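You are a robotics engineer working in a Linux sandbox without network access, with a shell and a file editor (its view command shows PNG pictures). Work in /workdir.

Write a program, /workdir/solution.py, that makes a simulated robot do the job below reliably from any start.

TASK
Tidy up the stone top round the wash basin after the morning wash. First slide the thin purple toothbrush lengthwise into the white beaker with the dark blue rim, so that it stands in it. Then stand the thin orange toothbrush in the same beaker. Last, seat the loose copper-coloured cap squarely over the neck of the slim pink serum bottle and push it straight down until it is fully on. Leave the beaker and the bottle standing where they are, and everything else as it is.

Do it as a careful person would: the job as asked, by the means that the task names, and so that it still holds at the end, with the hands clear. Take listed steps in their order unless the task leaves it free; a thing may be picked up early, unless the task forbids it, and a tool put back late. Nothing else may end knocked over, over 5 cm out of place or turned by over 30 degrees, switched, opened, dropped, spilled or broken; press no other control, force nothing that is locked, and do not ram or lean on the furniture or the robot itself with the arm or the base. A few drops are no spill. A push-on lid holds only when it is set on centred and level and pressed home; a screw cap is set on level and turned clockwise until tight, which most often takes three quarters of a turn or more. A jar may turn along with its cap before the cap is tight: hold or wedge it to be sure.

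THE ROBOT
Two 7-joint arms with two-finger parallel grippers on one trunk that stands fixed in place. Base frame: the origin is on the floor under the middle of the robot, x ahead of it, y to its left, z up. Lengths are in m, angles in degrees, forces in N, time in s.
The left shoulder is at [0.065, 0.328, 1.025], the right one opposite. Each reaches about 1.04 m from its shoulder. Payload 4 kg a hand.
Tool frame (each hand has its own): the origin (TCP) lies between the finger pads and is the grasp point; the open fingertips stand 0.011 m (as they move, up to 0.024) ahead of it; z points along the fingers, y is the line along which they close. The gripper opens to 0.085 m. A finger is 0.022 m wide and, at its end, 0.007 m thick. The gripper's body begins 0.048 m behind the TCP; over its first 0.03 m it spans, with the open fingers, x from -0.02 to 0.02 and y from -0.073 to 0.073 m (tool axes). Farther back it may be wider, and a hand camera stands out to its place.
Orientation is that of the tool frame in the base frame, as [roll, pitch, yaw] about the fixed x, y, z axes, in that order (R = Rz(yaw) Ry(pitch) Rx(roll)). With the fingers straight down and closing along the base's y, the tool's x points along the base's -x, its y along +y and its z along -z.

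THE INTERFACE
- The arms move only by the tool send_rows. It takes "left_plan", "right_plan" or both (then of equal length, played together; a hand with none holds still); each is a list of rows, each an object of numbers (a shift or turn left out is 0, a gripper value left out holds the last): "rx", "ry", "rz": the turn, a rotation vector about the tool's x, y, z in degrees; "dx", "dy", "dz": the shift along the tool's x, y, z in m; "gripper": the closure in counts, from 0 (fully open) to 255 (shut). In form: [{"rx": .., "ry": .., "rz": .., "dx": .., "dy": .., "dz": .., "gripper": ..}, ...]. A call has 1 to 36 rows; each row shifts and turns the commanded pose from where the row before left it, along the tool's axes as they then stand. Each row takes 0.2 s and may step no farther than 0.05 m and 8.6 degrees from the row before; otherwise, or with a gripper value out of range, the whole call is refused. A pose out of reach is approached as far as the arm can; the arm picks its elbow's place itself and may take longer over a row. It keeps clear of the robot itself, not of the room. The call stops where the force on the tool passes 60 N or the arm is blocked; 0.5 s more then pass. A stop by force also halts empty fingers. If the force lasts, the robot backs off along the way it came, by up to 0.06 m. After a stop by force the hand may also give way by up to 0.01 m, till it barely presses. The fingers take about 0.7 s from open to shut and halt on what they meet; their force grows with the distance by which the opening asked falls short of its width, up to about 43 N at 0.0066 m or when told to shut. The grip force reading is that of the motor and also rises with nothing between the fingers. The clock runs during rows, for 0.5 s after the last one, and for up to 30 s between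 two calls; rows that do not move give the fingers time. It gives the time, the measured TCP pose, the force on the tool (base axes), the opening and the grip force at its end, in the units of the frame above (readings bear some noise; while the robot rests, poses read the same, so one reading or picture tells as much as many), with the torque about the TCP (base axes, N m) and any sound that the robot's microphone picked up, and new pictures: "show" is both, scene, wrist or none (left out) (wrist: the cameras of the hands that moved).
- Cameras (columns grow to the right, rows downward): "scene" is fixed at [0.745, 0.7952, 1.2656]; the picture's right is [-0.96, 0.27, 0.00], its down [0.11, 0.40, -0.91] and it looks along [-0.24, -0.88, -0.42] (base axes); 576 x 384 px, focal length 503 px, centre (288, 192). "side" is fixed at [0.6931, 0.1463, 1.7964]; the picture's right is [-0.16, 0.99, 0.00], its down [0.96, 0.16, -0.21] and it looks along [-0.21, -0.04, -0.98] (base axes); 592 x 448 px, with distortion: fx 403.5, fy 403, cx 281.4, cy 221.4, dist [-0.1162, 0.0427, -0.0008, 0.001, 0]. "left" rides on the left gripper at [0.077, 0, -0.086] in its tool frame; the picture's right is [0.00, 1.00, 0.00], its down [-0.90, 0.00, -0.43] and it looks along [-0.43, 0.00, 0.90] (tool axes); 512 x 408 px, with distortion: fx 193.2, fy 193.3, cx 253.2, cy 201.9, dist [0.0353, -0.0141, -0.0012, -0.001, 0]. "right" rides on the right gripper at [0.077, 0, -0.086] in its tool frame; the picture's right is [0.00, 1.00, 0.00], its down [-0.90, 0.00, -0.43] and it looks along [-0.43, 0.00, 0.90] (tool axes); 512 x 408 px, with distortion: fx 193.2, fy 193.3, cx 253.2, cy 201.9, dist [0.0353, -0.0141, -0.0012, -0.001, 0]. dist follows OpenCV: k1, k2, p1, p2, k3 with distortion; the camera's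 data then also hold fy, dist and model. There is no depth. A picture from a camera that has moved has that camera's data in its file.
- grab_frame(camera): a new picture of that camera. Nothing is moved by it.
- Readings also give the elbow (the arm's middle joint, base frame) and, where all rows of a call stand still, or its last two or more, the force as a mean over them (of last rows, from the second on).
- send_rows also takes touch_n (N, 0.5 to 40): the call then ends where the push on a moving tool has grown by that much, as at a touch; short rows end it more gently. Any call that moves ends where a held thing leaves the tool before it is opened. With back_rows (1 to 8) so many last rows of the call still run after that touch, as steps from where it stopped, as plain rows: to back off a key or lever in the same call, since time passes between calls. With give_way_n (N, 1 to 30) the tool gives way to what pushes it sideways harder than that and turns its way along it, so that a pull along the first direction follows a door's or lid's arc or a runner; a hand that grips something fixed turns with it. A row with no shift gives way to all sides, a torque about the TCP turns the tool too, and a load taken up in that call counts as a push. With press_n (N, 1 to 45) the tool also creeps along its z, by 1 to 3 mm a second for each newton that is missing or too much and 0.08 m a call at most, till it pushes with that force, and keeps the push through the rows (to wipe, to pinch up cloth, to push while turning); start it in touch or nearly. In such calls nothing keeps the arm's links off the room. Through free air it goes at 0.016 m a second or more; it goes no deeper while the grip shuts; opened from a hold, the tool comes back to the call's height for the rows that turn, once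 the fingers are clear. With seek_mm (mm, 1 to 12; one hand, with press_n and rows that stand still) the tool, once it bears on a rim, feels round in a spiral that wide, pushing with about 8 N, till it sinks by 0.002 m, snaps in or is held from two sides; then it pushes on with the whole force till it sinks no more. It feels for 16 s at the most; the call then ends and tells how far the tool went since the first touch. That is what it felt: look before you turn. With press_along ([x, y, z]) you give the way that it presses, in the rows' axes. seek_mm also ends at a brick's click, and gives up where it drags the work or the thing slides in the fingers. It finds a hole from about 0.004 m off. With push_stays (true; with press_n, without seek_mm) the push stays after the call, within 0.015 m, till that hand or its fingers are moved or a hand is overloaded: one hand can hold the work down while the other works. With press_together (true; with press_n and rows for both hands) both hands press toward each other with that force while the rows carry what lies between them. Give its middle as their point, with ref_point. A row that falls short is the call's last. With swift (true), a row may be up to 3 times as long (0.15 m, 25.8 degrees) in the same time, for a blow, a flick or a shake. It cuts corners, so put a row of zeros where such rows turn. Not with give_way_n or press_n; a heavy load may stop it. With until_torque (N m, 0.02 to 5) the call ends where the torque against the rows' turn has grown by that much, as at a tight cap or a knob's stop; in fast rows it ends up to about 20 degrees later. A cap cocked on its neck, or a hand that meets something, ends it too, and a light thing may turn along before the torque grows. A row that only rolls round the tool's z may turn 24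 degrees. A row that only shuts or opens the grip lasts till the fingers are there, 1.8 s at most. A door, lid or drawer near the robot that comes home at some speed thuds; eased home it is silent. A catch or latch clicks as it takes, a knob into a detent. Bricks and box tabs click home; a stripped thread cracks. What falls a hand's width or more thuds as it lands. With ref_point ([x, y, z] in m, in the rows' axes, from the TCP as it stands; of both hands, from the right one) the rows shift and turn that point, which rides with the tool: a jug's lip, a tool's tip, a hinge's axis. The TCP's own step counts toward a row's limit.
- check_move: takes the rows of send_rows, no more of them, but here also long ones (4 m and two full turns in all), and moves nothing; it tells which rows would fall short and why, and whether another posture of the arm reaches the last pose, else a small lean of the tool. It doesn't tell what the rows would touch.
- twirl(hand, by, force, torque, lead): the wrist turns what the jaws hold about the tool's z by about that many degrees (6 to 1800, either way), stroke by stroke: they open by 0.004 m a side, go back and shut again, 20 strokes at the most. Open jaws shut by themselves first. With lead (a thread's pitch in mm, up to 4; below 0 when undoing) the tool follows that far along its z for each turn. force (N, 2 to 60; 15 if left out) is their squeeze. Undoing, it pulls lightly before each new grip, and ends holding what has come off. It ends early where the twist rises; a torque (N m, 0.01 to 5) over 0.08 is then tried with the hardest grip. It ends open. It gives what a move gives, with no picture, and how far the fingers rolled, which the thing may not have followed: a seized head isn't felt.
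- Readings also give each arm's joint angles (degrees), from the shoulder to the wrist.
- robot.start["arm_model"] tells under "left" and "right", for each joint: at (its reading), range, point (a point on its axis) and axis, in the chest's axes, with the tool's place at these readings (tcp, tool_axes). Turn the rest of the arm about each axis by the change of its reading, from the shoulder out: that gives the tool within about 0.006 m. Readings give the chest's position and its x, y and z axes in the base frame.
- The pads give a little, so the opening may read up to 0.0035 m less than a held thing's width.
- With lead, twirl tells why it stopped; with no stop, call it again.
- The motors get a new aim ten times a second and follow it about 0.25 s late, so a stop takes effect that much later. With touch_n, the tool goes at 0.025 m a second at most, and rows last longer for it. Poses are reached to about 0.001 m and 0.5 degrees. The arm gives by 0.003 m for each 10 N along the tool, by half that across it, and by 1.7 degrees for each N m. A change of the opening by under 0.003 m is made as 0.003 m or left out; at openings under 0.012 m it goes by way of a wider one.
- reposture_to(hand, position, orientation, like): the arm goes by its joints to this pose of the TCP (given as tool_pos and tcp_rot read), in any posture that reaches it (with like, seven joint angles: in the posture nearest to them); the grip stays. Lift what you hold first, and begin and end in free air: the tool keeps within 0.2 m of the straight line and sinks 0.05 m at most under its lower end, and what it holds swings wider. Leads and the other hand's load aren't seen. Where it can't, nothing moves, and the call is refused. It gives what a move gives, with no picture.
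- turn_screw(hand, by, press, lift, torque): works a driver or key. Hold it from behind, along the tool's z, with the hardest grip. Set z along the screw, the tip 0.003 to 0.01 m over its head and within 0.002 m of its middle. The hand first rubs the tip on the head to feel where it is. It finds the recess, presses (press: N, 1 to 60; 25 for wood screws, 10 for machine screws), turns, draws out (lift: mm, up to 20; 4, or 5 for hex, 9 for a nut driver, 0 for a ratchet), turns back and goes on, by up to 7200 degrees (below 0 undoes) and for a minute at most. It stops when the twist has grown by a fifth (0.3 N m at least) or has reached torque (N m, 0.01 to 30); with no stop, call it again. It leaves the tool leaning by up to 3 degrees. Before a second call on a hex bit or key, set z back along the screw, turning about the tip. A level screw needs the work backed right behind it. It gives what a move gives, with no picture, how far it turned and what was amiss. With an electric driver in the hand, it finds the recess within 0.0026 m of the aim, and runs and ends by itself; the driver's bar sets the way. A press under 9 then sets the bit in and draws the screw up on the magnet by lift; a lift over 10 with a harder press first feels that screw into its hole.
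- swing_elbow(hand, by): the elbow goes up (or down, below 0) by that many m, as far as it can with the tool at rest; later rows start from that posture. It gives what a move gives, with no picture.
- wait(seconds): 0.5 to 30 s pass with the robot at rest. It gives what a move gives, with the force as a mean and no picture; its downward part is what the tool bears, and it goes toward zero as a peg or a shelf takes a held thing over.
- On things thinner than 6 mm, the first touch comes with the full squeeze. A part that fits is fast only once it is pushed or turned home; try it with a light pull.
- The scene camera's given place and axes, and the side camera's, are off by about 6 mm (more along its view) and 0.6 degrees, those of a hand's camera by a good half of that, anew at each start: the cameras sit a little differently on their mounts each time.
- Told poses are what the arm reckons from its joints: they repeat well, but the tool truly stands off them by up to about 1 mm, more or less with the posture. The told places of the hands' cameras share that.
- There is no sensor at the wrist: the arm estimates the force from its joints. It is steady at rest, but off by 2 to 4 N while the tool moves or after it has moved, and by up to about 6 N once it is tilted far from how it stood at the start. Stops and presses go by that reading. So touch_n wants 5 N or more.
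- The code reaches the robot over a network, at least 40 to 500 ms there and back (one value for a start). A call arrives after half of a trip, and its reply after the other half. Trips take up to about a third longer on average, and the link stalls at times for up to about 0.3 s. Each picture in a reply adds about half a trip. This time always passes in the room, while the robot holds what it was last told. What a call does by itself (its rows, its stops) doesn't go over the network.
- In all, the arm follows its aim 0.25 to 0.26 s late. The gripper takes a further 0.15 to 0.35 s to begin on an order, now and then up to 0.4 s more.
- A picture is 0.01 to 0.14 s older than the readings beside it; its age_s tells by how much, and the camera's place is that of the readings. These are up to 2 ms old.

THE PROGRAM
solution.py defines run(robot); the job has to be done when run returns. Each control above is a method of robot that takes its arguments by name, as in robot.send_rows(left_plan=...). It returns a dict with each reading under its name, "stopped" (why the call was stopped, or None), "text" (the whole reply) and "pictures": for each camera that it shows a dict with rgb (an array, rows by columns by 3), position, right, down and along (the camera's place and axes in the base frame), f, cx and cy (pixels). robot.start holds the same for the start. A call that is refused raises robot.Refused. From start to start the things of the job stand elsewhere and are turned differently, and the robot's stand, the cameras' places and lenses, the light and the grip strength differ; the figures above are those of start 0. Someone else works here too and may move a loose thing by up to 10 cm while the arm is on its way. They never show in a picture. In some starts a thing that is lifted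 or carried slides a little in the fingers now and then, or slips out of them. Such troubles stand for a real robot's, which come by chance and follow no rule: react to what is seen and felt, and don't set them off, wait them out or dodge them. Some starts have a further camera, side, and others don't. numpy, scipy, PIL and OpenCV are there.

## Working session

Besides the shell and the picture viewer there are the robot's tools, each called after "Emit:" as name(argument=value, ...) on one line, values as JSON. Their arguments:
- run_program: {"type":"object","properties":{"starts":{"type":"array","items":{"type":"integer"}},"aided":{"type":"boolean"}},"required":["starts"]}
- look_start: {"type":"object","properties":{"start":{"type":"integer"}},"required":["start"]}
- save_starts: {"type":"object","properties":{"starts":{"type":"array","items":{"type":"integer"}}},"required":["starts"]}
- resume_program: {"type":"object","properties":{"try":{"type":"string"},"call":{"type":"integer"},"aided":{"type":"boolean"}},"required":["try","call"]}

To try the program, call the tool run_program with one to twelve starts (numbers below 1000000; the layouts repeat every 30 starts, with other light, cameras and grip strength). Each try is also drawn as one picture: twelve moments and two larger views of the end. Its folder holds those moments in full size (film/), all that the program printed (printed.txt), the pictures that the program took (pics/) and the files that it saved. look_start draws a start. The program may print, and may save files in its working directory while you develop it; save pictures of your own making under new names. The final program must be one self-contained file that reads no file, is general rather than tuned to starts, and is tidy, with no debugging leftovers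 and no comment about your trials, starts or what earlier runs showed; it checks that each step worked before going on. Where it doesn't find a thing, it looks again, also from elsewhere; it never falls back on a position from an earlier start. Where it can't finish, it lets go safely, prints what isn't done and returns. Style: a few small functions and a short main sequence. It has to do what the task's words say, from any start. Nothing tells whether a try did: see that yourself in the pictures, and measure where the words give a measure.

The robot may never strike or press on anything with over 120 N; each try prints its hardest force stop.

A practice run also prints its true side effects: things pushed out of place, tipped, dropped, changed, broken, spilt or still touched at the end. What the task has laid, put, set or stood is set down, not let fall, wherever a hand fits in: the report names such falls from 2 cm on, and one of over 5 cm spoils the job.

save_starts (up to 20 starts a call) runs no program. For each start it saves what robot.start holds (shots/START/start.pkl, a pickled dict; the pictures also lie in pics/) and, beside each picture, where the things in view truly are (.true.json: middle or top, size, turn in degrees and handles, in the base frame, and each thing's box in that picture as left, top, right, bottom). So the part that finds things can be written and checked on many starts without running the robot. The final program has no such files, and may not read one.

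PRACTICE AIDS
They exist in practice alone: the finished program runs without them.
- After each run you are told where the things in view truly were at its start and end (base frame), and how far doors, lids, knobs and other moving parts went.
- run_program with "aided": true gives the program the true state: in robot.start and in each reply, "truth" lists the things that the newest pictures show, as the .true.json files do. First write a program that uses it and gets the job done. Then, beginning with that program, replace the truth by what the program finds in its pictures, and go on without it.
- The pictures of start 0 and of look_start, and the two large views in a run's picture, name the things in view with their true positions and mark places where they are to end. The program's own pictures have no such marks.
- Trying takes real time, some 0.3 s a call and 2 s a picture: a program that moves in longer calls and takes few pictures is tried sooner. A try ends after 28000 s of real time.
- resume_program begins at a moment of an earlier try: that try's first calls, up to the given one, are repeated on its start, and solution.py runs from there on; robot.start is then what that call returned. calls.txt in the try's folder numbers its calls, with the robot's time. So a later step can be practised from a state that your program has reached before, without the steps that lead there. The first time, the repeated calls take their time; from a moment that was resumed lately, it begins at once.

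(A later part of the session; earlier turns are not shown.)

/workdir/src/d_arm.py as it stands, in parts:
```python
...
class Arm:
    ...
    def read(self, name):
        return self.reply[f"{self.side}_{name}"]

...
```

```bash
cd /workdir && python3 - <<'E'
import re,glob
for f in sorted(glob.glob('runs/028*/trace.txt')):
    L=open(f).read().split('\n');prev={};n=0
    for i,l in enumerate(L):
        if l.startswith('  #'):
            q=[int(x) for x in re.search(r'q\[(.*?)\]',l)[1].split(',')];h=l.split()[3]
            if abs(q[2])>55 and n<2:
                n+=1;print(f[9:-10],prev.get(h,'')[2:110]);print('     ->',l[2:120]);print('     ->',next(m for m in L[i+1:] if m.startswith('  #'))[2:110])
            prev[h]=l
E
echo; grep -B7 -A3 "fell short" runs/028_start101/trace.txt | cut -c1-130; echo; grep -B14 -A1 "does not stand" runs/028_start119/trace.txt | cut -c1-150;  grep  "STANDING" runs/028_start119/trace.txt | tail -4 | cut -c1-150
```

```text
start100 
     -> #1 2.3 send_ l [0.4043, 0.2186, 1.1604] F[0.2, 0.0, 0.0] op0.0853 q[-30, 14, -64, 77, 13, 96, 148]  
     -> #2 10.5 repos l [0.2832, 0.2749, 1.1342] F[1.0, -1.3, 0.0] op0.0853 q[12, -11, 0, 100, 0, 91, 0]  
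start100 #19 52.9 send_ l [0.7744, 0.0852, 1.0382] F[-2.2, -0.7, 0.2] op0.0101 q[16, 43, -8, 51, 12, 55, -12]  
     -> #22 56.6 send_ l [0.9226, 0.1041, 1.0868] F[-4.6, -1.7, 4.0] op0.0101 q[-17, 69, -65, 48, 2, 22, 59]  
     -> #23 60.4 swing l [0.9222, 0.1034, 1.0871] F[-4.1, -2.0, 3.5] op0.0101 q[-3, 57, -11, 49, -74, 37, 96]  
start101 
     -> #2 9.0 send_ r [0.4192, -0.1892, 1.1334] F[0.6, -0.4, 0.2] op0.0853 q[-21, 18, -60, 78, 15, 92, 142]  
     -> #3 16.9 repos r [0.4859, -0.2466, 1.134] F[0.8, -1.8, 1.1] op0.0853 q[9, 16, -2, 70, 0, 92, 0]  
start105 #45 102.3 repos l [0.9372, 0.1688, 1.1341] F[-3.2, -6.7, -1.1] op0.01 q[10, 47, 0, 71, 0, -23, 0]  
     -> #46 104.4 send_ l [0.9378, 0.1695, 1.0869] F[-2.4, -6.8, -0.9] op0.01 q[-20, 63, -59, 60, 44, 4, 11]  
     -> #47 109.9 swing l [0.9376, 0.169, 1.0873] F[-1.7, -7.1, -1.4] op0.01 q[-13, 55, -35, 60, -78, 11, 116]  
start105 #83 199.9 send_ l [0.8159, 0.2952, 1.0365] F[0.8, -4.8, -1.9] op0.01 q[-4, 44, -12, 51, 6, 55, 3]  
     -> #86 205.3 send_ l [0.9571, 0.1988, 1.0868] F[-2.9, -6.9, -0.9] op0.01 q[-20, 64, -56, 53, 1, 10, 50]  
     -> #87 209.2 swing l [0.957, 0.1985, 1.0867] F[-3.0, -7.4, -2.3] op0.01 q[-9, 55, -18, 54, -76, 22, 99]  
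start106 
     -> #1 2.5 send_ l [0.455, 0.2973, 1.134] F[-1.1, 1.0, 0.0] op0.0853 q[57, 23, 82, 79, -23, 96, -158]  
     -> #2 11.4 repos l [0.2848, 0.2814, 1.1343] F[-0.4, -0.4, 0.0] op0.0853 q[13, -11, 1, 100, 0, 91, 0]  
start119 
     -> #1 2.4 send_ l [0.3897, 0.2443, 1.1339] F[0.0, 0.1, -0.9] op0.0851 q[132, -37, 68, 88, 35, 104, 121]  
     -> #2 9.4 repos l [0.2826, 0.2744, 1.1341] F[-1.2, -0.6, -0.6] op0.0851 q[15, -11, 1, 100, 0, 91, 0]  
start94 #27 65.9 swing l [0.7671, 0.2871, 1.0424] F[-0.1, 0.0, -0.5] op0.01 q[-6, 41, -21, 53, 14, 63, 0]  
     -> #30 70.1 send_ l [0.887, 0.2288, 1.1001] F[-1.7, -1.8, 0.1] op0.01 q[47, 60, 60, 61, 25, 27, -81]  
     -> #31 72.9 swing l [0.8872, 0.2293, 1.1005] F[-1.9, -1.6, -1.4] op0.01 q[32, 51, 19, 60, 74, 42, -104]  
start97 
     -> #2 9.3 send_ r [0.3733, -0.3359, 1.1339] F[0.6, 0.6, -0.3] op0.0853 q[-66, 31, -107, 89, 30, 99, 142]  
     -> #3 17.5 repos r [0.4794, -0.2972, 1.1342] F[1.6, 2.4, 0.0] op0.0853 q[3, 14, 0, 73, 0, 92, 0]  

PICKED orange right None
COST 2.9 
  #46 109.4 send_ r [0.6758, 0.1381, 1.0437] F[0.9, -1.4, 0.1] op0.0099 q[34, 46, -4, 44, 0, 59, 5]  
LOCATE beaker 1 True q 0.62 [0.705 0.26  0.804] [0.7 0.9]
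STANDING purple (array([0.   , 0.033, 0.009]), array([-0.08, -0.57,  0.82])) 69.0 [0.808, 0.967]
COST 1.3 
  #49 113.1 send_ r [0.6722, 0.2737, 1.1477] F[0.1, 0.3, 0.3] op0.0099 q[70, 49, 34, 50, 29, 32, -47]  
SETBACK line_up the arm fell short
  #50 119.7 send_ r [0.5846, -0.3236, 0.9006] F[0.6, -0.6, 1.5] op0.0099 q[2, 36, 17, 85, -28, 63, -73]  
  #51 121.0 send_ r [0.585, -0.3239, 0.8583] F[1.4, -1.5, 3.3] op0.0099 q[1, 40, 16, 88, -30, 57, -70]  
  #52 123.6 send_ r [0.5846, -0.3233, 0.8306] F[0.1, 0.7, 3.1] op0.0099 q[0, 42, 15, 90, -32, 53, -68]  

  #61 161.2 send_ r [0.805, 0.2187, 1.1338] F[-0.5, 0.2, 0.2] op0.0376 q[51, 56, 14, 55, -66, -28, 41]  
  #62 166.2 repos r [0.7534, 0.1838, 1.1339] F[0.2, -0.9, 0.2] op0.0376 q[36, 50, 0, 29, 0, 52, 0]  
  #63 168.7 send_ r [0.7519, 0.1831, 1.0073] F[0.6, -1.0, 1.2] op0.0376 q[28, 54, -12, 44, -3, 38, 19]  
LOCATE beaker 1 True q 0.85 [0.9   0.24  0.804] [0.9 0.7]
STANDING purple (array([0.033, 0.004, 0.009]), array([-0.15, -0.33,  0.93])) -41.0 [0.808, 0.967]
STANDING orange False -141.0 [0.805, 0.968]
COST 4.2 
  #65 172.4 send_ r [0.7554, 0.1874, 1.0074] F[-0.1, -1.4, 0.9] op0.0376 q[28, 55, -12, 42, -3, 39, 19]  
LOCATE beaker 1 True q 0.85 [0.9   0.24  0.804] [1.1 0.7]
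STANDING orange False -141.0 [0.805, 0.968]
COST 4.2 
  #67 176.3 send_ r [0.7974, 0.1245, 1.0074] F[-1.1, -0.4, 0.6] op0.0376 q[39, 54, 12, 43, 2, 38, -18]  
LOCATE beaker 1 True q 0.78 [0.901 0.238 0.804] [ 2. -1.]
STANDING orange False -141.0 [0.805, 0.968]
SETBACK inspect_beaker the orange brush does not stand in the beaker
  #69 182.9 send_ r [0.5248, -0.2338, 1.1347] F[-0.2, -0.2, -0.2] op0.0376 q[68, 13, 46, 88, 23, 68, -72]  
STANDING orange False -141.0 [0.805, 0.968]
STANDING orange False -141.0 [0.805, 0.968]
STANDING purple (array([-0.028,  0.018,  0.009]), array([ 0.43, -0.38,  0.82])) -41.0 [0.808, 0.967]
STANDING orange (array([0.01 , 0.032, 0.009]), array([-0.4 , -0.3 ,  0.86])) -141.0 [0.805, 0.968]
```

```bash
cd /workdir && ls && wc -l src/*.py && cat build.sh
```

```text
__pycache__
aided_main.py
build.sh
cstat.py
dev.py
drop.py
dropcap.py
ev.py
exp1.py
exp2.py
exp_main.py
fail_in.py
hops.sh
lib.py
mont.py
pics
rep.sh
runs
shots
solution.py
spy.py
spy_run.py
src
start0
sub.py
summ.py
t1.py
t2.py
tmp
  214 src/a_base.py
  156 src/b_see.py
  224 src/b_things.py
  164 src/c_plan.py
  156 src/d_arm.py
  275 src/e_job.py
 1189 total
#!/bin/sh
# usage: build.sh [aided|spy|final]
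cd /workdir
case "$1" in
 aided) cat src/a_base.py src/b_see.py src/c_plan.py src/d_arm.py spy.py aided_main.py > solution.py;;
 spy) cat src/*.py spy.py spy_run.py > solution.py;;
 *) cat src/*.py > solution.py;;
esac
python3 -m py_compile solution.py && wc -l solution.py
```

```bash
cd /workdir && cat src/a_base.py src/b_see.py
```

```text
"""Stand two toothbrushes in the beaker, then push the cap onto the serum bottle.

A pose is a 4x4 matrix in the base frame; most helpers also take stacks of them.
A brush's frame starts at its tail, with x towards its head.
"""
from itertools import product

import cv2
import numpy as np
from scipy.interpolate import interp1d
from scipy.ndimage import map_coordinates
from scipy.spatial.transform import Rotation, Slerp

# Sizes of the things, in m.
COUNTER, BASIN_DEPTH = 0.804, 0.158
BRUSH_LENGTH, HANDLE_LENGTH, HANDLE_RADIUS = 0.18, 0.153, 0.0055
BEAKER_RADIUS, BEAKER_HEIGHT, BEAKER_FLOOR = 0.049, 0.105, 0.004
BOTTLE_RADIUS, BOTTLE_HEIGHT, SHOULDER_HEIGHT = 0.022, 0.135, 0.105
CAP_RADIUS, CAP_HEIGHT = 0.022, 0.055
ROUND = {"beaker": (BEAKER_RADIUS, BEAKER_HEIGHT), "bottle": (BOTTLE_RADIUS, BOTTLE_HEIGHT), "cap": (CAP_RADIUS, CAP_HEIGHT)}
BRUSHES = ("purple", "orange")
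TOP_POST = (0, 0, 9, COUNTER + 0.02)  # the whole top with what lies on it, as a post (x, y, radius, top)

# The robot.
SIDES = {"left": 1, "right": -1}
UPPER_ARM, FOREARM, HAND = 0.4208, 0.3144, 0.3095
FINGERTIP = 0.024
UP = np.array([0.0, 0.0, 1.0])
HOVER, HIGH = 0.07 * UP, COUNTER + 0.33


class Setback(Exception):
    """A step did not work out and may be tried again."""


# ---------------------------------------------------------------- geometry

def norm(v):
    return np.linalg.norm(v, axis=-1)


def unit(v):
    return v / norm(v)[..., None]


def heading(degrees):
    a = np.radians(degrees)
    return np.stack([np.cos(a), np.sin(a), 0 * a], -1)


WAYS = heading(np.arange(0, 360, 15))


def bearing(v):
    return np.degrees(np.arctan2(v[..., 1], v[..., 0]))


def at_height(point, z):
    return np.asarray(point)[..., :3] * [1, 1, 0] + UP * z


def pose(position=(0, 0, 0), axes="z", angles=0):
    """Pose from a position and Euler angles in degrees; both may be stacks."""
    return join(position, Rotation.from_euler(axes, angles, degrees=True).as_matrix())


def join(position, rotation):
    position = np.asarray(position, float)
    T = np.zeros(np.broadcast_shapes(position.shape[:-1], rotation.shape[:-2]) + (4, 4))
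    T[..., :3, :3], T[..., :3, 3], T[..., 3, 3] = rotation, position, 1
    return T


def origin(T):
    return T[..., :3, 3]


def shifted(T, by):
    return join(origin(T) + by, T[..., :3, :3])


def apply(T, points):
    return np.asarray(points) @ np.swapaxes(T[..., :3, :3], -1, -2) + origin(T)[..., None, :]


def gap(A, B):
    """Distance and angle between two poses."""
    turn = Rotation.from_matrix(A[:3, :3].T @ B[:3, :3])
    return norm(origin(A) - origin(B)), np.degrees(turn.magnitude())


def pointing(position, yaw, tilt):
    """Tool pose with the camera towards yaw and the fingers tilted that way from straight down."""
    yaw, tilt = np.broadcast_arrays(yaw, tilt)
    return pose(position, "ZYX", np.stack([yaw, -tilt, 0 * yaw + 180], -1))


def brush_pose(tail, axis):
    axis = unit(axis)
    return pose(tail, "ZY", np.stack([bearing(axis), -np.degrees(np.arcsin(axis[..., 2]))], -1))


def along_brush(brush, distances):
    return apply(brush, np.outer(distances, [1, 0, 0]))


def excess(value, limit):
    return np.maximum(value - limit, 0)


# ---------------------------------------------------------------- reach and clearance

def shoulder(side):
    return np.array([0.06, 0.33 * SIDES[side], 1.025])


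def posture(side, T):
    """Joint angles with the elbow up, and the distance from shoulder to wrist."""
    wrist = origin(T) - HAND * T[..., :3, 2] - shoulder(side)
    span = norm(wrist)
    bend = np.arccos(np.clip((span**2 - UPPER_ARM**2 - FOREARM**2) / (2 * UPPER_ARM * FOREARM), -1, 1))
    lean = np.arccos(wrist[..., 2] / span) - np.arctan2(FOREARM * np.sin(bend), UPPER_ARM + FOREARM * np.cos(bend))
    swing = np.radians(bearing(wrist))
    forearm = Rotation.from_euler("ZY", np.stack([swing, lean + bend], -1).reshape(-1, 2)).as_matrix()
    M = np.swapaxes(forearm.reshape(span.shape + (3, 3)), -1, -2) @ T[..., :3, :3]
    roll = np.arctan2(M[..., 1, 2], M[..., 0, 2])
    flex = np.arccos(np.clip(M[..., 2, 2], -1, 1))
    spin = np.arctan2(-M[..., 2, 1], M[..., 2, 0])
    flip = np.abs(roll) > np.radians(100)
    roll, spin = (a - flip * np.sign(a) * np.pi for a in (roll, spin))
    s = -SIDES[side]
    joints = [s * swing, lean, 0 * lean, bend, -s * roll, np.where(flip, -flex, flex), -s * spin]
    return np.degrees(np.stack(joints, -1)), span


def strain(side, T):
    """Cost of a pose for the arm: near 0 when easy, 10 or more when out of reach."""
    q, span = posture(side, T)
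    flex, spin = np.abs(q[..., 5]), np.abs(q[..., 6])
    soft = ((excess(span, 0.67) / 0.03) ** 2 + excess(0.36, span) / 0.05 + excess(20, flex) / 20 + excess(flex, 100) / 20
            + excess(spin, 125) / 25 + np.abs(q[..., 4]) / 200 + excess(-q[..., 1], 5) / 15)
    return soft + 10 * ((span > 0.715) | (span < 0.28) | (flex > 112) | (spin > 160))


def hand_spheres(opening):
    """Spheres (x, y, z, radius) in the tool frame that cover the hand and its camera."""
    w = opening / 2
    half = [(x, w + 0.004, z, 0.006) for x in (-0.006, 0.006) for z in (0.012, -0.002)]
    half += [(0, w + 0.012, -0.02, 0.014), (0, 0.036 + 0.4 * w, -0.05, 0.016), (0, 0.04 + 0.3 * w, -0.072, 0.017),
             (0.006, 0.012 + 0.4 * w, -0.05, 0.015), (-0.006, 0.012 + 0.4 * w, -0.05, 0.015), (0.048, 0.024, -0.175, 0.028)]
    middle = [(0, 0, -0.095, 0.04), (-0.042, 0, -0.103, 0.025), (0.055, 0, -0.11, 0.015), (0.084, 0, -0.1, 0.024)]
    middle += [(0, 0, -z, 0.048) for z in (0.14, 0.19, 0.25, 0.31)]
    return np.array(half + [(x, -y, z, r) for x, y, z, r in half] + middle)


def clearance(T, spheres, posts):
    """Least distance of the spheres from upright posts (x, y, radius, top)."""
    centres = apply(T, spheres[:, :3])
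    least = np.full(T.shape[:-2], 1.0)
    for x, y, radius, top in posts:
        aside = norm(centres[..., :2] - (x, y)) - radius
        above = centres[..., 2] - top
        apart = np.hypot(excess(aside, 0), excess(above, 0)) + np.minimum(np.maximum(aside, above), 0)
        least = np.minimum(least, (apart - spheres[:, 3]).min(-1))
    return least


def crowding(distance):
    """Cost of passing something at this distance: 10 or more for a touch."""
    return (excess(0.025, distance) / 0.012) ** 2 + 10 * (distance < 0.002)


def reachable(side, T):
    """The poses themselves, or else with the fingers tilted outwards just so far that the arm gets there."""
    across = unit(np.cross(origin(T) - shoulder(side), UP))
    for _ in range(70):
        far = posture(side, T)[1] > 0.715
        T = join(origin(T), Rotation.from_rotvec(across * far[..., None], degrees=True).as_matrix() @ T[..., :3, :3])
    return T


def in_plane(side, place, backwards):
    """A pose high above a place, with the wrist bent down or backwards in the plane of the arm."""
    return reachable(side, pointing(at_height(place, max(place[2], HIGH)), bearing(place - shoulder(side)), 85 * backwards))


def tilting(direction):
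    """The shortest turn from straight down to this direction."""
    axis = np.cross(-UP, direction)
    angle = np.arctan2(norm(axis), -direction[..., 2])
    return Rotation.from_rotvec(axis * (angle / np.maximum(norm(axis), 1e-9))[..., None]).as_matrix()


def winding(side, T, joint7):
    """The tool's yaw, in the turn that goes with this angle of the last joint."""
    yaw = bearing(tilting(T[:3, 2]).T @ T[:3, 0])
    about = bearing(origin(T) - shoulder(side)) - SIDES[side] * joint7
    return about + (yaw - about + 180) % 360 - 180


def route(side, start, joint7, goal, spheres, posts):
    """Poses along the way to a goal, no higher than it takes to pass well over the posts."""
    share = np.linspace(0, 1, 60)[:, None]
    yaw = np.linspace(winding(side, start, joint7), winding(side, goal, posture(side, goal)[0][6]), len(share))
    turns = tilting(unit(start[:3, 2] * (1 - share) + goal[:3, 2] * share)) @ pointing((0, 0, 0), yaw, 0)[:, :3, :3]
    T = join(origin(start) * (1 - share) + origin(goal) * share, turns)
    centres = apply(T, spheres[:, :3])
    lift = np.zeros(len(T))
    for x, y, radius, top in posts + [TOP_POST]:
        near = norm(centres[..., :2] - (x, y)) < radius + spheres[:, 3] + 0.035
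        lift = np.maximum(lift, (near * (top + 0.025 + spheres[:, 3] - centres[..., 2])).max(1))
    stride = norm(origin(goal) - origin(start)) + 0.002 * gap(start, goal)[1]
    lift = (lift - stride * np.abs(share - share.T)).max(1)
    return [*reachable(side, shifted(T, lift[:, None] * UP)), goal]


# ---------------------------------------------------------------- pictures

def ramp(value, low, high):
    return np.clip((value - low) / (high - low), 0, 1)


def lookup(image, pixels):
    """Interpolated values of an image at (column, row) pairs; 0 outside."""
    return map_coordinates(image, pixels.reshape(-1, 2).T[::-1], order=1).reshape(pixels.shape[:-1])


class View:
    """One picture with its camera, and layers that tell what each pixel looks like."""

    def __init__(self, picture):
        self.eye = np.asarray(picture["position"], float)
        self.axes = np.array([picture[name] for name in ("right", "down", "along")], float)
        self.focal = np.array([picture["f"], picture.get("fy", picture["f"])])
        self.centre = np.array([picture["cx"], picture["cy"]])
        self.dist = np.asarray(picture.get("dist", np.zeros(5)), float)
        rgb = cv2.GaussianBlur(np.float32(picture["rgb"]) / 255, (0, 0), 0.7)
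        grain = np.sqrt(np.abs(cv2.cornerMinEigenVal(np.log(rgb.mean(2) + 0.06), 3)))
        grain = cv2.medianBlur(np.uint8(np.clip(grain * 2000, 0, 255)), 9) / 2000
        mean = cv2.blur(rgb, (7, 7))
        grey = (mean.min(2) > 0.7 * mean.max(2)) & (mean[..., 0] < 1.25 * mean[..., 2]) & (mean.mean(2) > 0.1)
        stone, white = grey & (grain > 0.021), grey & (mean.mean(2) > 0.4)
        if stone.mean() > 0.03:  # the grey stone, or else the white basin, sets white balance and brightness
            rgb *= 0.35 / np.median(mean[stone], 0)
        elif white.mean() > 0.03:
            rgb *= 0.8 / np.median(mean[white], 0)
        hue, sat, value = cv2.split(cv2.cvtColor(rgb, cv2.COLOR_RGB2HSV))

        def tint(middle, spread, least_sat, least_value):
            off = np.abs((hue - middle + 180) % 360 - 180)
            return (ramp(off, 1.3 * spread, 0.8 * spread) * ramp(sat, 0.7 * least_sat, 1.3 * least_sat)
                    * ramp(value, 0.7 * least_value, 1.3 * least_value))

        self.layers = {
            "purple": tint(272, 18, 0.22, 0.2), "orange": tint(27, 12, 0.42, 0.25),
            "pink": tint(355, 14, 0.15, 0.2),
            "light": 2 * np.log(cv2.GaussianBlur(rgb.min(2), (0, 0), 1) + 0.1),
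            "copper": np.maximum(tint(22, 14, 0.28, 0.05), ramp(rgb[..., 2], 0.1, 0.05)),
            "stone": np.float32(stone) - 0.25,
        }

    def project(self, points):
        local = (points - self.eye) @ self.axes.T
        x, y = np.moveaxis(local[..., :2] / np.maximum(local[..., 2:], 1e-3), -1, 0)
        k1, k2, p1, p2, k3 = self.dist
        r = x * x + y * y
        gain = 1 + r * (k1 + r * (k2 + r * k3))
        bent = np.stack([x * gain + 2 * p1 * x * y + p2 * (r + 2 * x * x),
                         y * gain + 2 * p2 * x * y + p1 * (r + 2 * y * y)], -1)
        return np.where((r < 3)[..., None], bent * self.focal + self.centre, -99)

    def sample(self, layer, points):
        return lookup(self.layers[layer], self.project(points))


def largest_patch(mask):
    count, labels, stats, _ = cv2.connectedComponentsWithStats(np.uint8(mask))
    return np.uint8(labels == 1 + stats[1:, cv2.CC_STAT_AREA].argmax()) if count > 1 else np.uint8(mask)


class Room:
    """What is known so far: the shape of the stone top and its basin, and where the things are."""

    CELL = 0.008
    CORNER = np.array([-0.3, -1.2, COUNTER])
    GRID = CORNER + CELL * np.moveaxis(np.mgrid[:190, :300, :1], 0, -1)[:, :, 0]

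    def __init__(self, pictures):
        self.scene_eye = np.asarray(pictures["scene"]["position"])
        self.views = [View(shot) for shot in pictures.values()]
        self.middle, self.fixtures = np.array([0.6, 0, COUNTER]), []
        self.things, self.standing = {}, set()
        self.cap_lifted = self.capped = self.snapped = False
        self.map_top()

    def map_top(self):
        """Map the speckled stone and the bowl in it; tell whether both were in view."""
        votes = sum(view.sample("stone", self.GRID) * (unit(view.eye - self.GRID)[..., 2] > 0.4) for view in self.views)
        stone = largest_patch(cv2.morphologyEx(np.uint8(votes > 0.1 * len(self.views)), cv2.MORPH_OPEN, np.ones((4, 4))))
        near = np.min([norm(self.GRID - shoulder(side)) for side in SIDES], 0) < 1.02
        if (near * stone).sum() < 200:
            return False
        self.stone, self.middle = stone, self.GRID[near & (stone > 0)].mean(0)
        border = cv2.findContours(stone, cv2.RETR_EXTERNAL, cv2.CHAIN_APPROX_NONE)[0][0]
        hull = cv2.fillConvexPoly(np.zeros_like(stone), cv2.convexHull(border), 1)
        bowl = self.GRID[largest_patch(near * self.inset(hull - stone) > 0.02) > 0, :2]
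        if len(bowl) < 50:
            return False
        self.map_bowl(bowl)
        self.top, self.inside = self.cells[near & (cv2.dilate(hull, np.ones((5, 5))) > 0)], self.inset(hull)
        free = np.uint8(norm(self.GRID[..., :2]) < 0.4)
        for side, point in product(SIDES, border[:, 0].tolist()):  # all between the robot and the stone is open to the arms
            cv2.line(free, np.int32(self.index(shoulder(side))).tolist(), point, 1, 2)
        self.open = self.inset(free) - self.inset(1 - free)
        return True

    def map_bowl(self, points):
        """Sink an oval bowl into the top where these points are; its tap stands on the far side."""
        centre, (spread, axes) = points.mean(0), np.linalg.eigh(np.cov(points.T))
        outward = norm((self.GRID[..., :2] - centre) @ axes / (2 * np.sqrt(spread)))
        self.cells = self.GRID - UP * BASIN_DEPTH * excess(1, outward**2.4)[..., None] ** (1 / 2.4)
        self.fixtures = [(*(centre + 0.16 * axes[:, 0] * np.sign(axes[:, 0] @ centre)), 0.045, COUNTER + 0.12)]

    def index(self, points):
        return (points - self.CORNER)[..., 1::-1] / self.CELL

    def inset(self, mask):
        return cv2.distanceTransform(mask, cv2.DIST_L2, 3) * self.CELL

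    def open_distance(self, points):
        return lookup(self.open, self.index(points))

    def edge_distance(self, points):
        return lookup(self.inside, self.index(points))

    def floor(self, points):
        return COUNTER + lookup(self.cells[..., 2] - COUNTER, self.index(points))

    def rest(self, points):
        """The height at which a thing rests here; none stays on the bowl's steep upper wall."""
        return np.where(self.floor(points) < COUNTER - 0.05, self.floor(points), COUNTER)

    def place(self, name):
        """The foot of a round thing, or the middle of a brush."""
        return along_brush(self.things[name], [BRUSH_LENGTH / 2 * (name in BRUSHES)])[0]

    def around(self, name, radius=0.14):
        return self.cells[norm((self.cells - self.place(name))[..., :2]) < radius]

    def posts(self, without=()):
        """The things a hand has to keep off, as upright posts (x, y, radius, top)."""
        posts = [(*self.place(name)[:2], radius, self.place(name)[2] + height) for name, (radius, height) in ROUND.items()
                 if name in self.things and name not in without]
        for colour in self.standing:
            posts += [(x, y, 0.011, z + 0.008) for x, y, z in along_brush(self.things[colour], (0.13, 0.155, 0.18))]
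        return posts + self.fixtures

    def free_spots(self, name):
        """Poses in which a brush, or the cap's middle, would be wholly on bare stone, and how far from its edges."""
        length, axes = (BRUSH_LENGTH, heading(np.arange(0, 360, 20))) if name in BRUSHES else (0, WAYS[:1])
        inset = self.inset(cv2.morphologyEx(self.stone, cv2.MORPH_CLOSE, np.ones((5, 5))))
        middles = self.GRID[::4, ::4][(inset[::4, ::4] > 0.04) & (norm(self.GRID[::4, ::4, :2]) < 0.9)]
        spots = brush_pose(middles[:, None] - axes * length / 2 + HANDLE_RADIUS * UP, axes).reshape(-1, 4, 4)
        shafts = along_brush(spots, np.linspace(0, length, 7))
        taken = [along_brush(thing, np.array([0, 0.09, 0.18]) * (other in BRUSHES))
                 for other, thing in self.things.items() if other != name]
        apart = norm((shafts[:, :, None] - np.concatenate(taken))[..., :2]).min((1, 2))
        margin = lookup(inset, self.index(shafts)).min(1)
        free = (margin > 0.028) & (apart > 0.08)
        return spots[free], margin[free]
```

```bash
cd /workdir && cat src/b_things.py
```

```text
# ---------------------------------------------------------------- finding things

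def climb(score, start, steps, reach=2, rounds=5):
    """The numbers near the start that score best, by an ever finer grid search, and their score."""
    best = np.array(start, float)
    for k in range(rounds):
        span = np.arange(-2, 3) if k else np.arange(-reach, reach + 1)
        trials = best + np.array(list(product(*(np.unique(span * step / 2**k) for step in steps))))
        scores = score(trials)
        best = trials[scores.argmax()]
    return best, scores.max()


def find_mount(view, tool):
    """Where in the tool frame a hand's camera truly sits, by the light strips along the open fingers."""
    edges = [(0.0468 + s * 0.0027, z, s, 0) for s in (-1, 1) for z in (-0.019, -0.012, -0.005)] + [(0.0468, -0.026, 0, -1)] * 2
    y, z, dy, dz = np.array(edges + [(-y, z, -dy, dz) for y, z, dy, dz in edges]).T
    points, outward = np.c_[0 * y + 0.011, y, z], 0.0014 * np.c_[0 * y, dy, dz]

    def score(offsets):
        inside, outside = (view.sample("light", apply(tool, points + s * outward - offsets[:, None])) for s in (-1, 1))
        return np.tanh(inside - outside).mean(-1)

    offset, quality = climb(score, np.zeros(3), [0.001] * 3, reach=17)
    return apply(np.linalg.inv(tool), [view.eye])[0] + offset * (quality > 0.7)


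def ring(view, layer, centres, radius):
    return view.sample(layer, centres[:, None] + radius * WAYS)


def outline(view, layer, tops, radius, depth):
    """By how much a layer drops, all round the outline of an upright round thing with its top at these places."""
    top = tops[:, None] + radius * WAYS
    foot = view.eye + (top - depth * UP - view.eye) * (view.eye[2] - top[..., 2:]) / (view.eye[2] - top[..., 2:] + depth)
    edge = np.where(((top - foot) * WAYS).sum(-1, keepdims=True) > 0, top, foot)
    return view.sample(layer, edge - 0.003 * WAYS) - view.sample(layer, edge + 0.003 * WAYS)


def beaker_match(view, feet):
    """A white lip, a dark band just under it, and a white wall under that."""
    tops = feet + BEAKER_HEIGHT * UP
    outer = ((view.eye - tops) @ WAYS.T > BEAKER_RADIUS)[..., None]
    lip = ring(view, "light", tops, 0.045)
    band = ring(view, "light", tops - 0.007 * UP, np.where(outer, 0.0505, 0.0425))
    wall = ring(view, "light", tops - 0.022 * UP, np.where(outer, 0.045, 0.0415))
    edge = outline(view, "light", tops, BEAKER_RADIUS, 0.08)
    return (0.8 * np.tanh(4 * np.minimum(lip - band, edge)) + 0.3 * np.tanh(4 * (np.minimum(lip, wall) - band))).mean(-1)


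def bottle_match(view, feet):
    """A pink body, and on top a pink ring round a dark hole."""
    shoulders, tops = feet + SHOULDER_HEIGHT * UP, feet + BOTTLE_HEIGHT * UP
    hole = np.tanh(ring(view, "light", tops, 0.0095) - ring(view, "light", tops, 0.0055)) * ring(view, "pink", tops, 0.0095)
    return 0.6 * (np.tanh(outline(view, "pink", shoulders, BOTTLE_RADIUS, SHOULDER_HEIGHT)) + hole).mean(-1)


def cap_match(view, feet):
    """A copper disc, black where it mirrors the hand."""
    return np.tanh(outline(view, "copper", feet + CAP_HEIGHT * UP, CAP_RADIUS, 0.02)).mean(-1)


MATCHES = {"beaker": beaker_match, "bottle": bottle_match, "cap": cap_match}


def find_round(name, views, places):
    """The pose of a round thing that stands at one of these places, and how well it shows."""
    if not len(places):
        return None, 0
    places = (places[:, None] + Room.CELL / 4 * np.array(list(product((-1, 1), (-1, 1), [0])))).reshape(-1, 3)
    rough, candidates = np.max([MATCHES[name](view, places) for view in views], 0), []
    for _ in range(8):
        spot = places[rough.argmax()]
        rough[norm(places - spot) < 0.015] = -1
        candidates.append([climb(lambda feet: MATCHES[name](view, feet), spot, [0.003, 0.003, 0], reach=4) for view in views])
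    foot, quality = max(max(candidates, key=lambda fits: sum(fit[1] ** 3 for fit in fits)), key=lambda fit: fit[1])
    return pose(foot), quality


def side_match(view, caps):
    """How well a picture shows the copper outline of a cap that lies in these poses."""
    eye = apply(np.linalg.inv(caps), [view.eye])
    facing = np.stack([eye[..., 2] < 0, eye[..., 2] > CAP_HEIGHT])
    flanks = heading(bearing(eye) + np.degrees(np.arccos(ramp(CAP_RADIUS / norm(eye[..., :2]), 0, 1))) * np.repeat([-1, 1], 5))
    mouth, crown = CAP_RADIUS * heading(bearing(eye) + 180 * facing + np.linspace(-55, 55, 5))
    edge = np.concatenate([CAP_RADIUS * flanks + np.outer(np.tile(np.linspace(0.1, 0.9, 5), 2), CAP_HEIGHT * UP),
                           mouth, crown + CAP_HEIGHT * UP], -2)
    blur = np.where(caps[..., 2:3, 3:] < COUNTER, 0.006, 0.003)  # in the white basin its edges look pale
    outward = blur * np.concatenate([flanks, 0 * mouth - UP, 0 * crown + UP], -2)
    return np.tanh(view.sample("copper", apply(caps, edge - outward)) - view.sample("copper", apply(caps, edge + outward))).mean(-1)


def mouth_match(view, cap):
    """Above 0 if the cap's end at this pose's origin shows as a dark hole in a rim, below 0 if it shows shut."""
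    rim, hole = (view.sample("light", apply(cap, radius * WAYS)) for radius in (0.0185, 0.011))
    facing = cap[:3, 2] @ unit(origin(cap) - view.eye)  # seen straight on, a shut end mirrors the dark hand
    return excess(facing, 0.25) * (facing < 0.95) * (np.tanh(2 * np.percentile(rim - hole, 30)) - 0.2)


def turned_over(cap):
    return cap @ pose(CAP_HEIGHT * UP, "x", 180)


def find_fallen_cap(views, room, places):
    """The pose of a cap that stands or lies at one of these places, its mouth the way it was last, and how well it shows."""
    def fit(lying):
        def poses(numbers):
            middle = at_height(numbers, 0) + UP * (room.rest(numbers) + (CAP_RADIUS if lying else CAP_HEIGHT / 2))[..., None]
            return pose(middle, "ZY", numbers[..., [2, 2]] * [1, 0] + [0, 90 * lying]) @ pose(-CAP_HEIGHT / 2 * UP)

        def matches(numbers):
            T = poses(numbers)
            tops = [0 if lying else excess(cap_match(view, origin(T)), 0) for view in views]
            return np.stack([np.maximum(top, side_match(view, T)) for view, top in zip(views, tops)], -1)

        starts = (at_height(places, 0)[:, None] + np.outer(range(0, 1 + 150 * lying, 30), UP)).reshape(-1, 3)
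        numbers, total = max((climb(lambda numbers: norm(matches(numbers)), start, [0.004, 0.004, 8 * lying])
                              for start in starts[np.argsort(-norm(matches(starts)))[:6]]), key=lambda found: found[1])
        return total, poses(numbers), matches(numbers[None]).max()

    axis = room.things.get("cap", pose())[:3, 2]
    ways = (False, True) if len(views) > 1 else [abs(axis[2]) < 0.5]  # one picture does not tell lying from standing
    _, cap, quality = max(map(fit, ways), key=lambda found: found[0])
    return cap if cap[:3, 2] @ axis > -0.5 else turned_over(cap), quality


def brush_match(view, colour, brushes):
    """How well a picture shows a coloured handle and a white head in these poses."""
    distances = np.arange(-0.018, BRUSH_LENGTH, 0.004)
    points = along_brush(brushes, distances)
    sight = points - view.eye
    across = unit(np.cross(brushes[..., None, :3, 0], sight))
    flank = across * (0.008 + 2 * norm(sight) / view.focal[0])[..., None]

    def ridge(layer):
        inside = view.sample(layer, points + 0.002 * across) + view.sample(layer, points - 0.002 * across)
        return (inside - view.sample(layer, points + flank) - view.sample(layer, points - flank)) / 2

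    def mean(values, start, end):
        return values[..., (distances > start) & (distances < end)].mean(-1)

    tinted, light = ridge(colour), np.tanh(ridge("light"))
    head = mean(light - 2 * excess(tinted, 0), HANDLE_LENGTH, 1) * mean(excess(tinted, 0), HANDLE_LENGTH - 0.02, HANDLE_LENGTH)
    return mean(tinted, 0, HANDLE_LENGTH) - 0.15 * mean(excess(tinted, 0), -1, 0) + 0.6 * head


def lying_poses(numbers, room):
    """Poses of a brush on the stone or in the basin, from its handle's middle (x, y) and its bearing."""
    middle, axis = at_height(numbers, 0), heading(numbers[..., 2])
    ends = middle + np.multiply.outer([-HANDLE_LENGTH / 2, BRUSH_LENGTH - HANDLE_LENGTH / 2], axis)
    tail, head = ends + UP * (HANDLE_RADIUS + np.where(room.rest(middle) < COUNTER, room.floor(ends), COUNTER))[..., None]
    return brush_pose(tail, head - tail)


def find_lying(colour, views, room, places):
    """The pose in which a brush lies with its handle's middle at one of these places, and how well it shows."""
    seen = 0
    for view in views:
        fine = [view.sample(colour, room.cells + room.CELL / 4 * np.array([x, y, 2])) for x in (-1, 1) for y in (-1, 1)]
        seen = seen + cv2.dilate(np.max(fine, 0), np.ones((2, 2)))
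    places = places[lookup(seen, room.index(places)) > 0.2]
    if not len(places):
        return None, 0
    angles = np.arange(0, 180, 6)
    line = places[:, None, None] + heading(angles)[:, None] * np.linspace(-0.07, 0.07, 12)[:, None]
    middle, left, right = (lookup(seen, room.index(line + k * heading(angles + 90)[:, None])) for k in (0, 0.028, -0.028))
    scores = np.sqrt(excess(middle, np.maximum(left, right))).sum(-1)
    place, angle = np.unravel_index(scores.argmax(), scores.shape)
    fits = [[climb(lambda numbers: brush_match(view, colour, lying_poses(numbers, room)),
                   [*places[place, :2], angles[angle] + flip], [0.008, 0.008, 4], rounds=4)
             for view in views] for flip in (0, 180)]
    numbers, quality = max(max(fits, key=lambda way: sum(fit[1] for fit in way)), key=lambda fit: fit[1])
    return lying_poses(numbers, room), quality


def find_standing(colour, view, room):
    """Whether a brush stands in the beaker, tail at the wall and leaning on the rim; if so, note its pose."""
    def poses(angles):
        tail = 0.033 * heading(angles[..., 0] + angles[..., 1]) + 0.009 * UP
        return brush_pose(room.place("beaker") + tail, 0.035 * heading(angles[..., 0]) + BEAKER_HEIGHT * UP - tail)

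    angles, quality = climb(lambda angles: brush_match(view, colour, poses(angles)), [0, 180], [4, 2.5], reach=45, rounds=3)
    if quality > 0.5:
        room.things[colour] = poses(angles)
    return quality > 0.5


def find_turn(colour, view, tool, grip):
    """By how many degrees a held brush has turned between the pads; 0 if it does not show."""
    def score(numbers):
        poses = tool @ pose(numbers * [1, 0, 0] + numbers[:, [1]] * UP) @ np.linalg.inv(turned_grip(grip, numbers[:, 2]))
        return brush_match(view, colour, poses)

    numbers, quality = climb(score, np.zeros(3), [0.004, 0.004, 4], reach=7)
    return numbers[2] * (quality > 0.55)


def turned_grip(grip, degrees):
    """The grip after the brush has turned about the line between the pads."""
    pads = (FINGERTIP - HANDLE_RADIUS) * UP
    return grip @ pose(pads, "y", degrees) @ pose(-pads)


def locate(name, views, room, places):
    """Find a thing at one of these places and note it in the room; tell whether it was found."""
    if name in BRUSHES:
        found, quality = find_lying(name, views, room, places)
    elif name == "cap" and room.cap_lifted and not room.capped:
        near = (norm(places - room.place("bottle")) < 0.28) | (room.rest(places) < COUNTER)  # dark bottles look much like it
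        found, quality = find_fallen_cap(views, room, places[near]) if near.any() else (None, 0)
    else:
        found, quality = find_round(name, views, places[places[:, 2] > COUNTER - 0.001])
    if quality > (0.5 if name in BRUSHES else 0.38):
        room.things[name] = found
        return True
    return False


def has_moved(name, views, room):
    """Whether two pictures of one fixed camera both show a round thing well, but in different places."""
    (first, first_quality), (second, second_quality) = (find_round(name, [view], at_height(room.around(name), COUNTER)) for view in views)
    return min(first_quality, second_quality) > 0.45 and gap(first, second)[0] > 0.035
```

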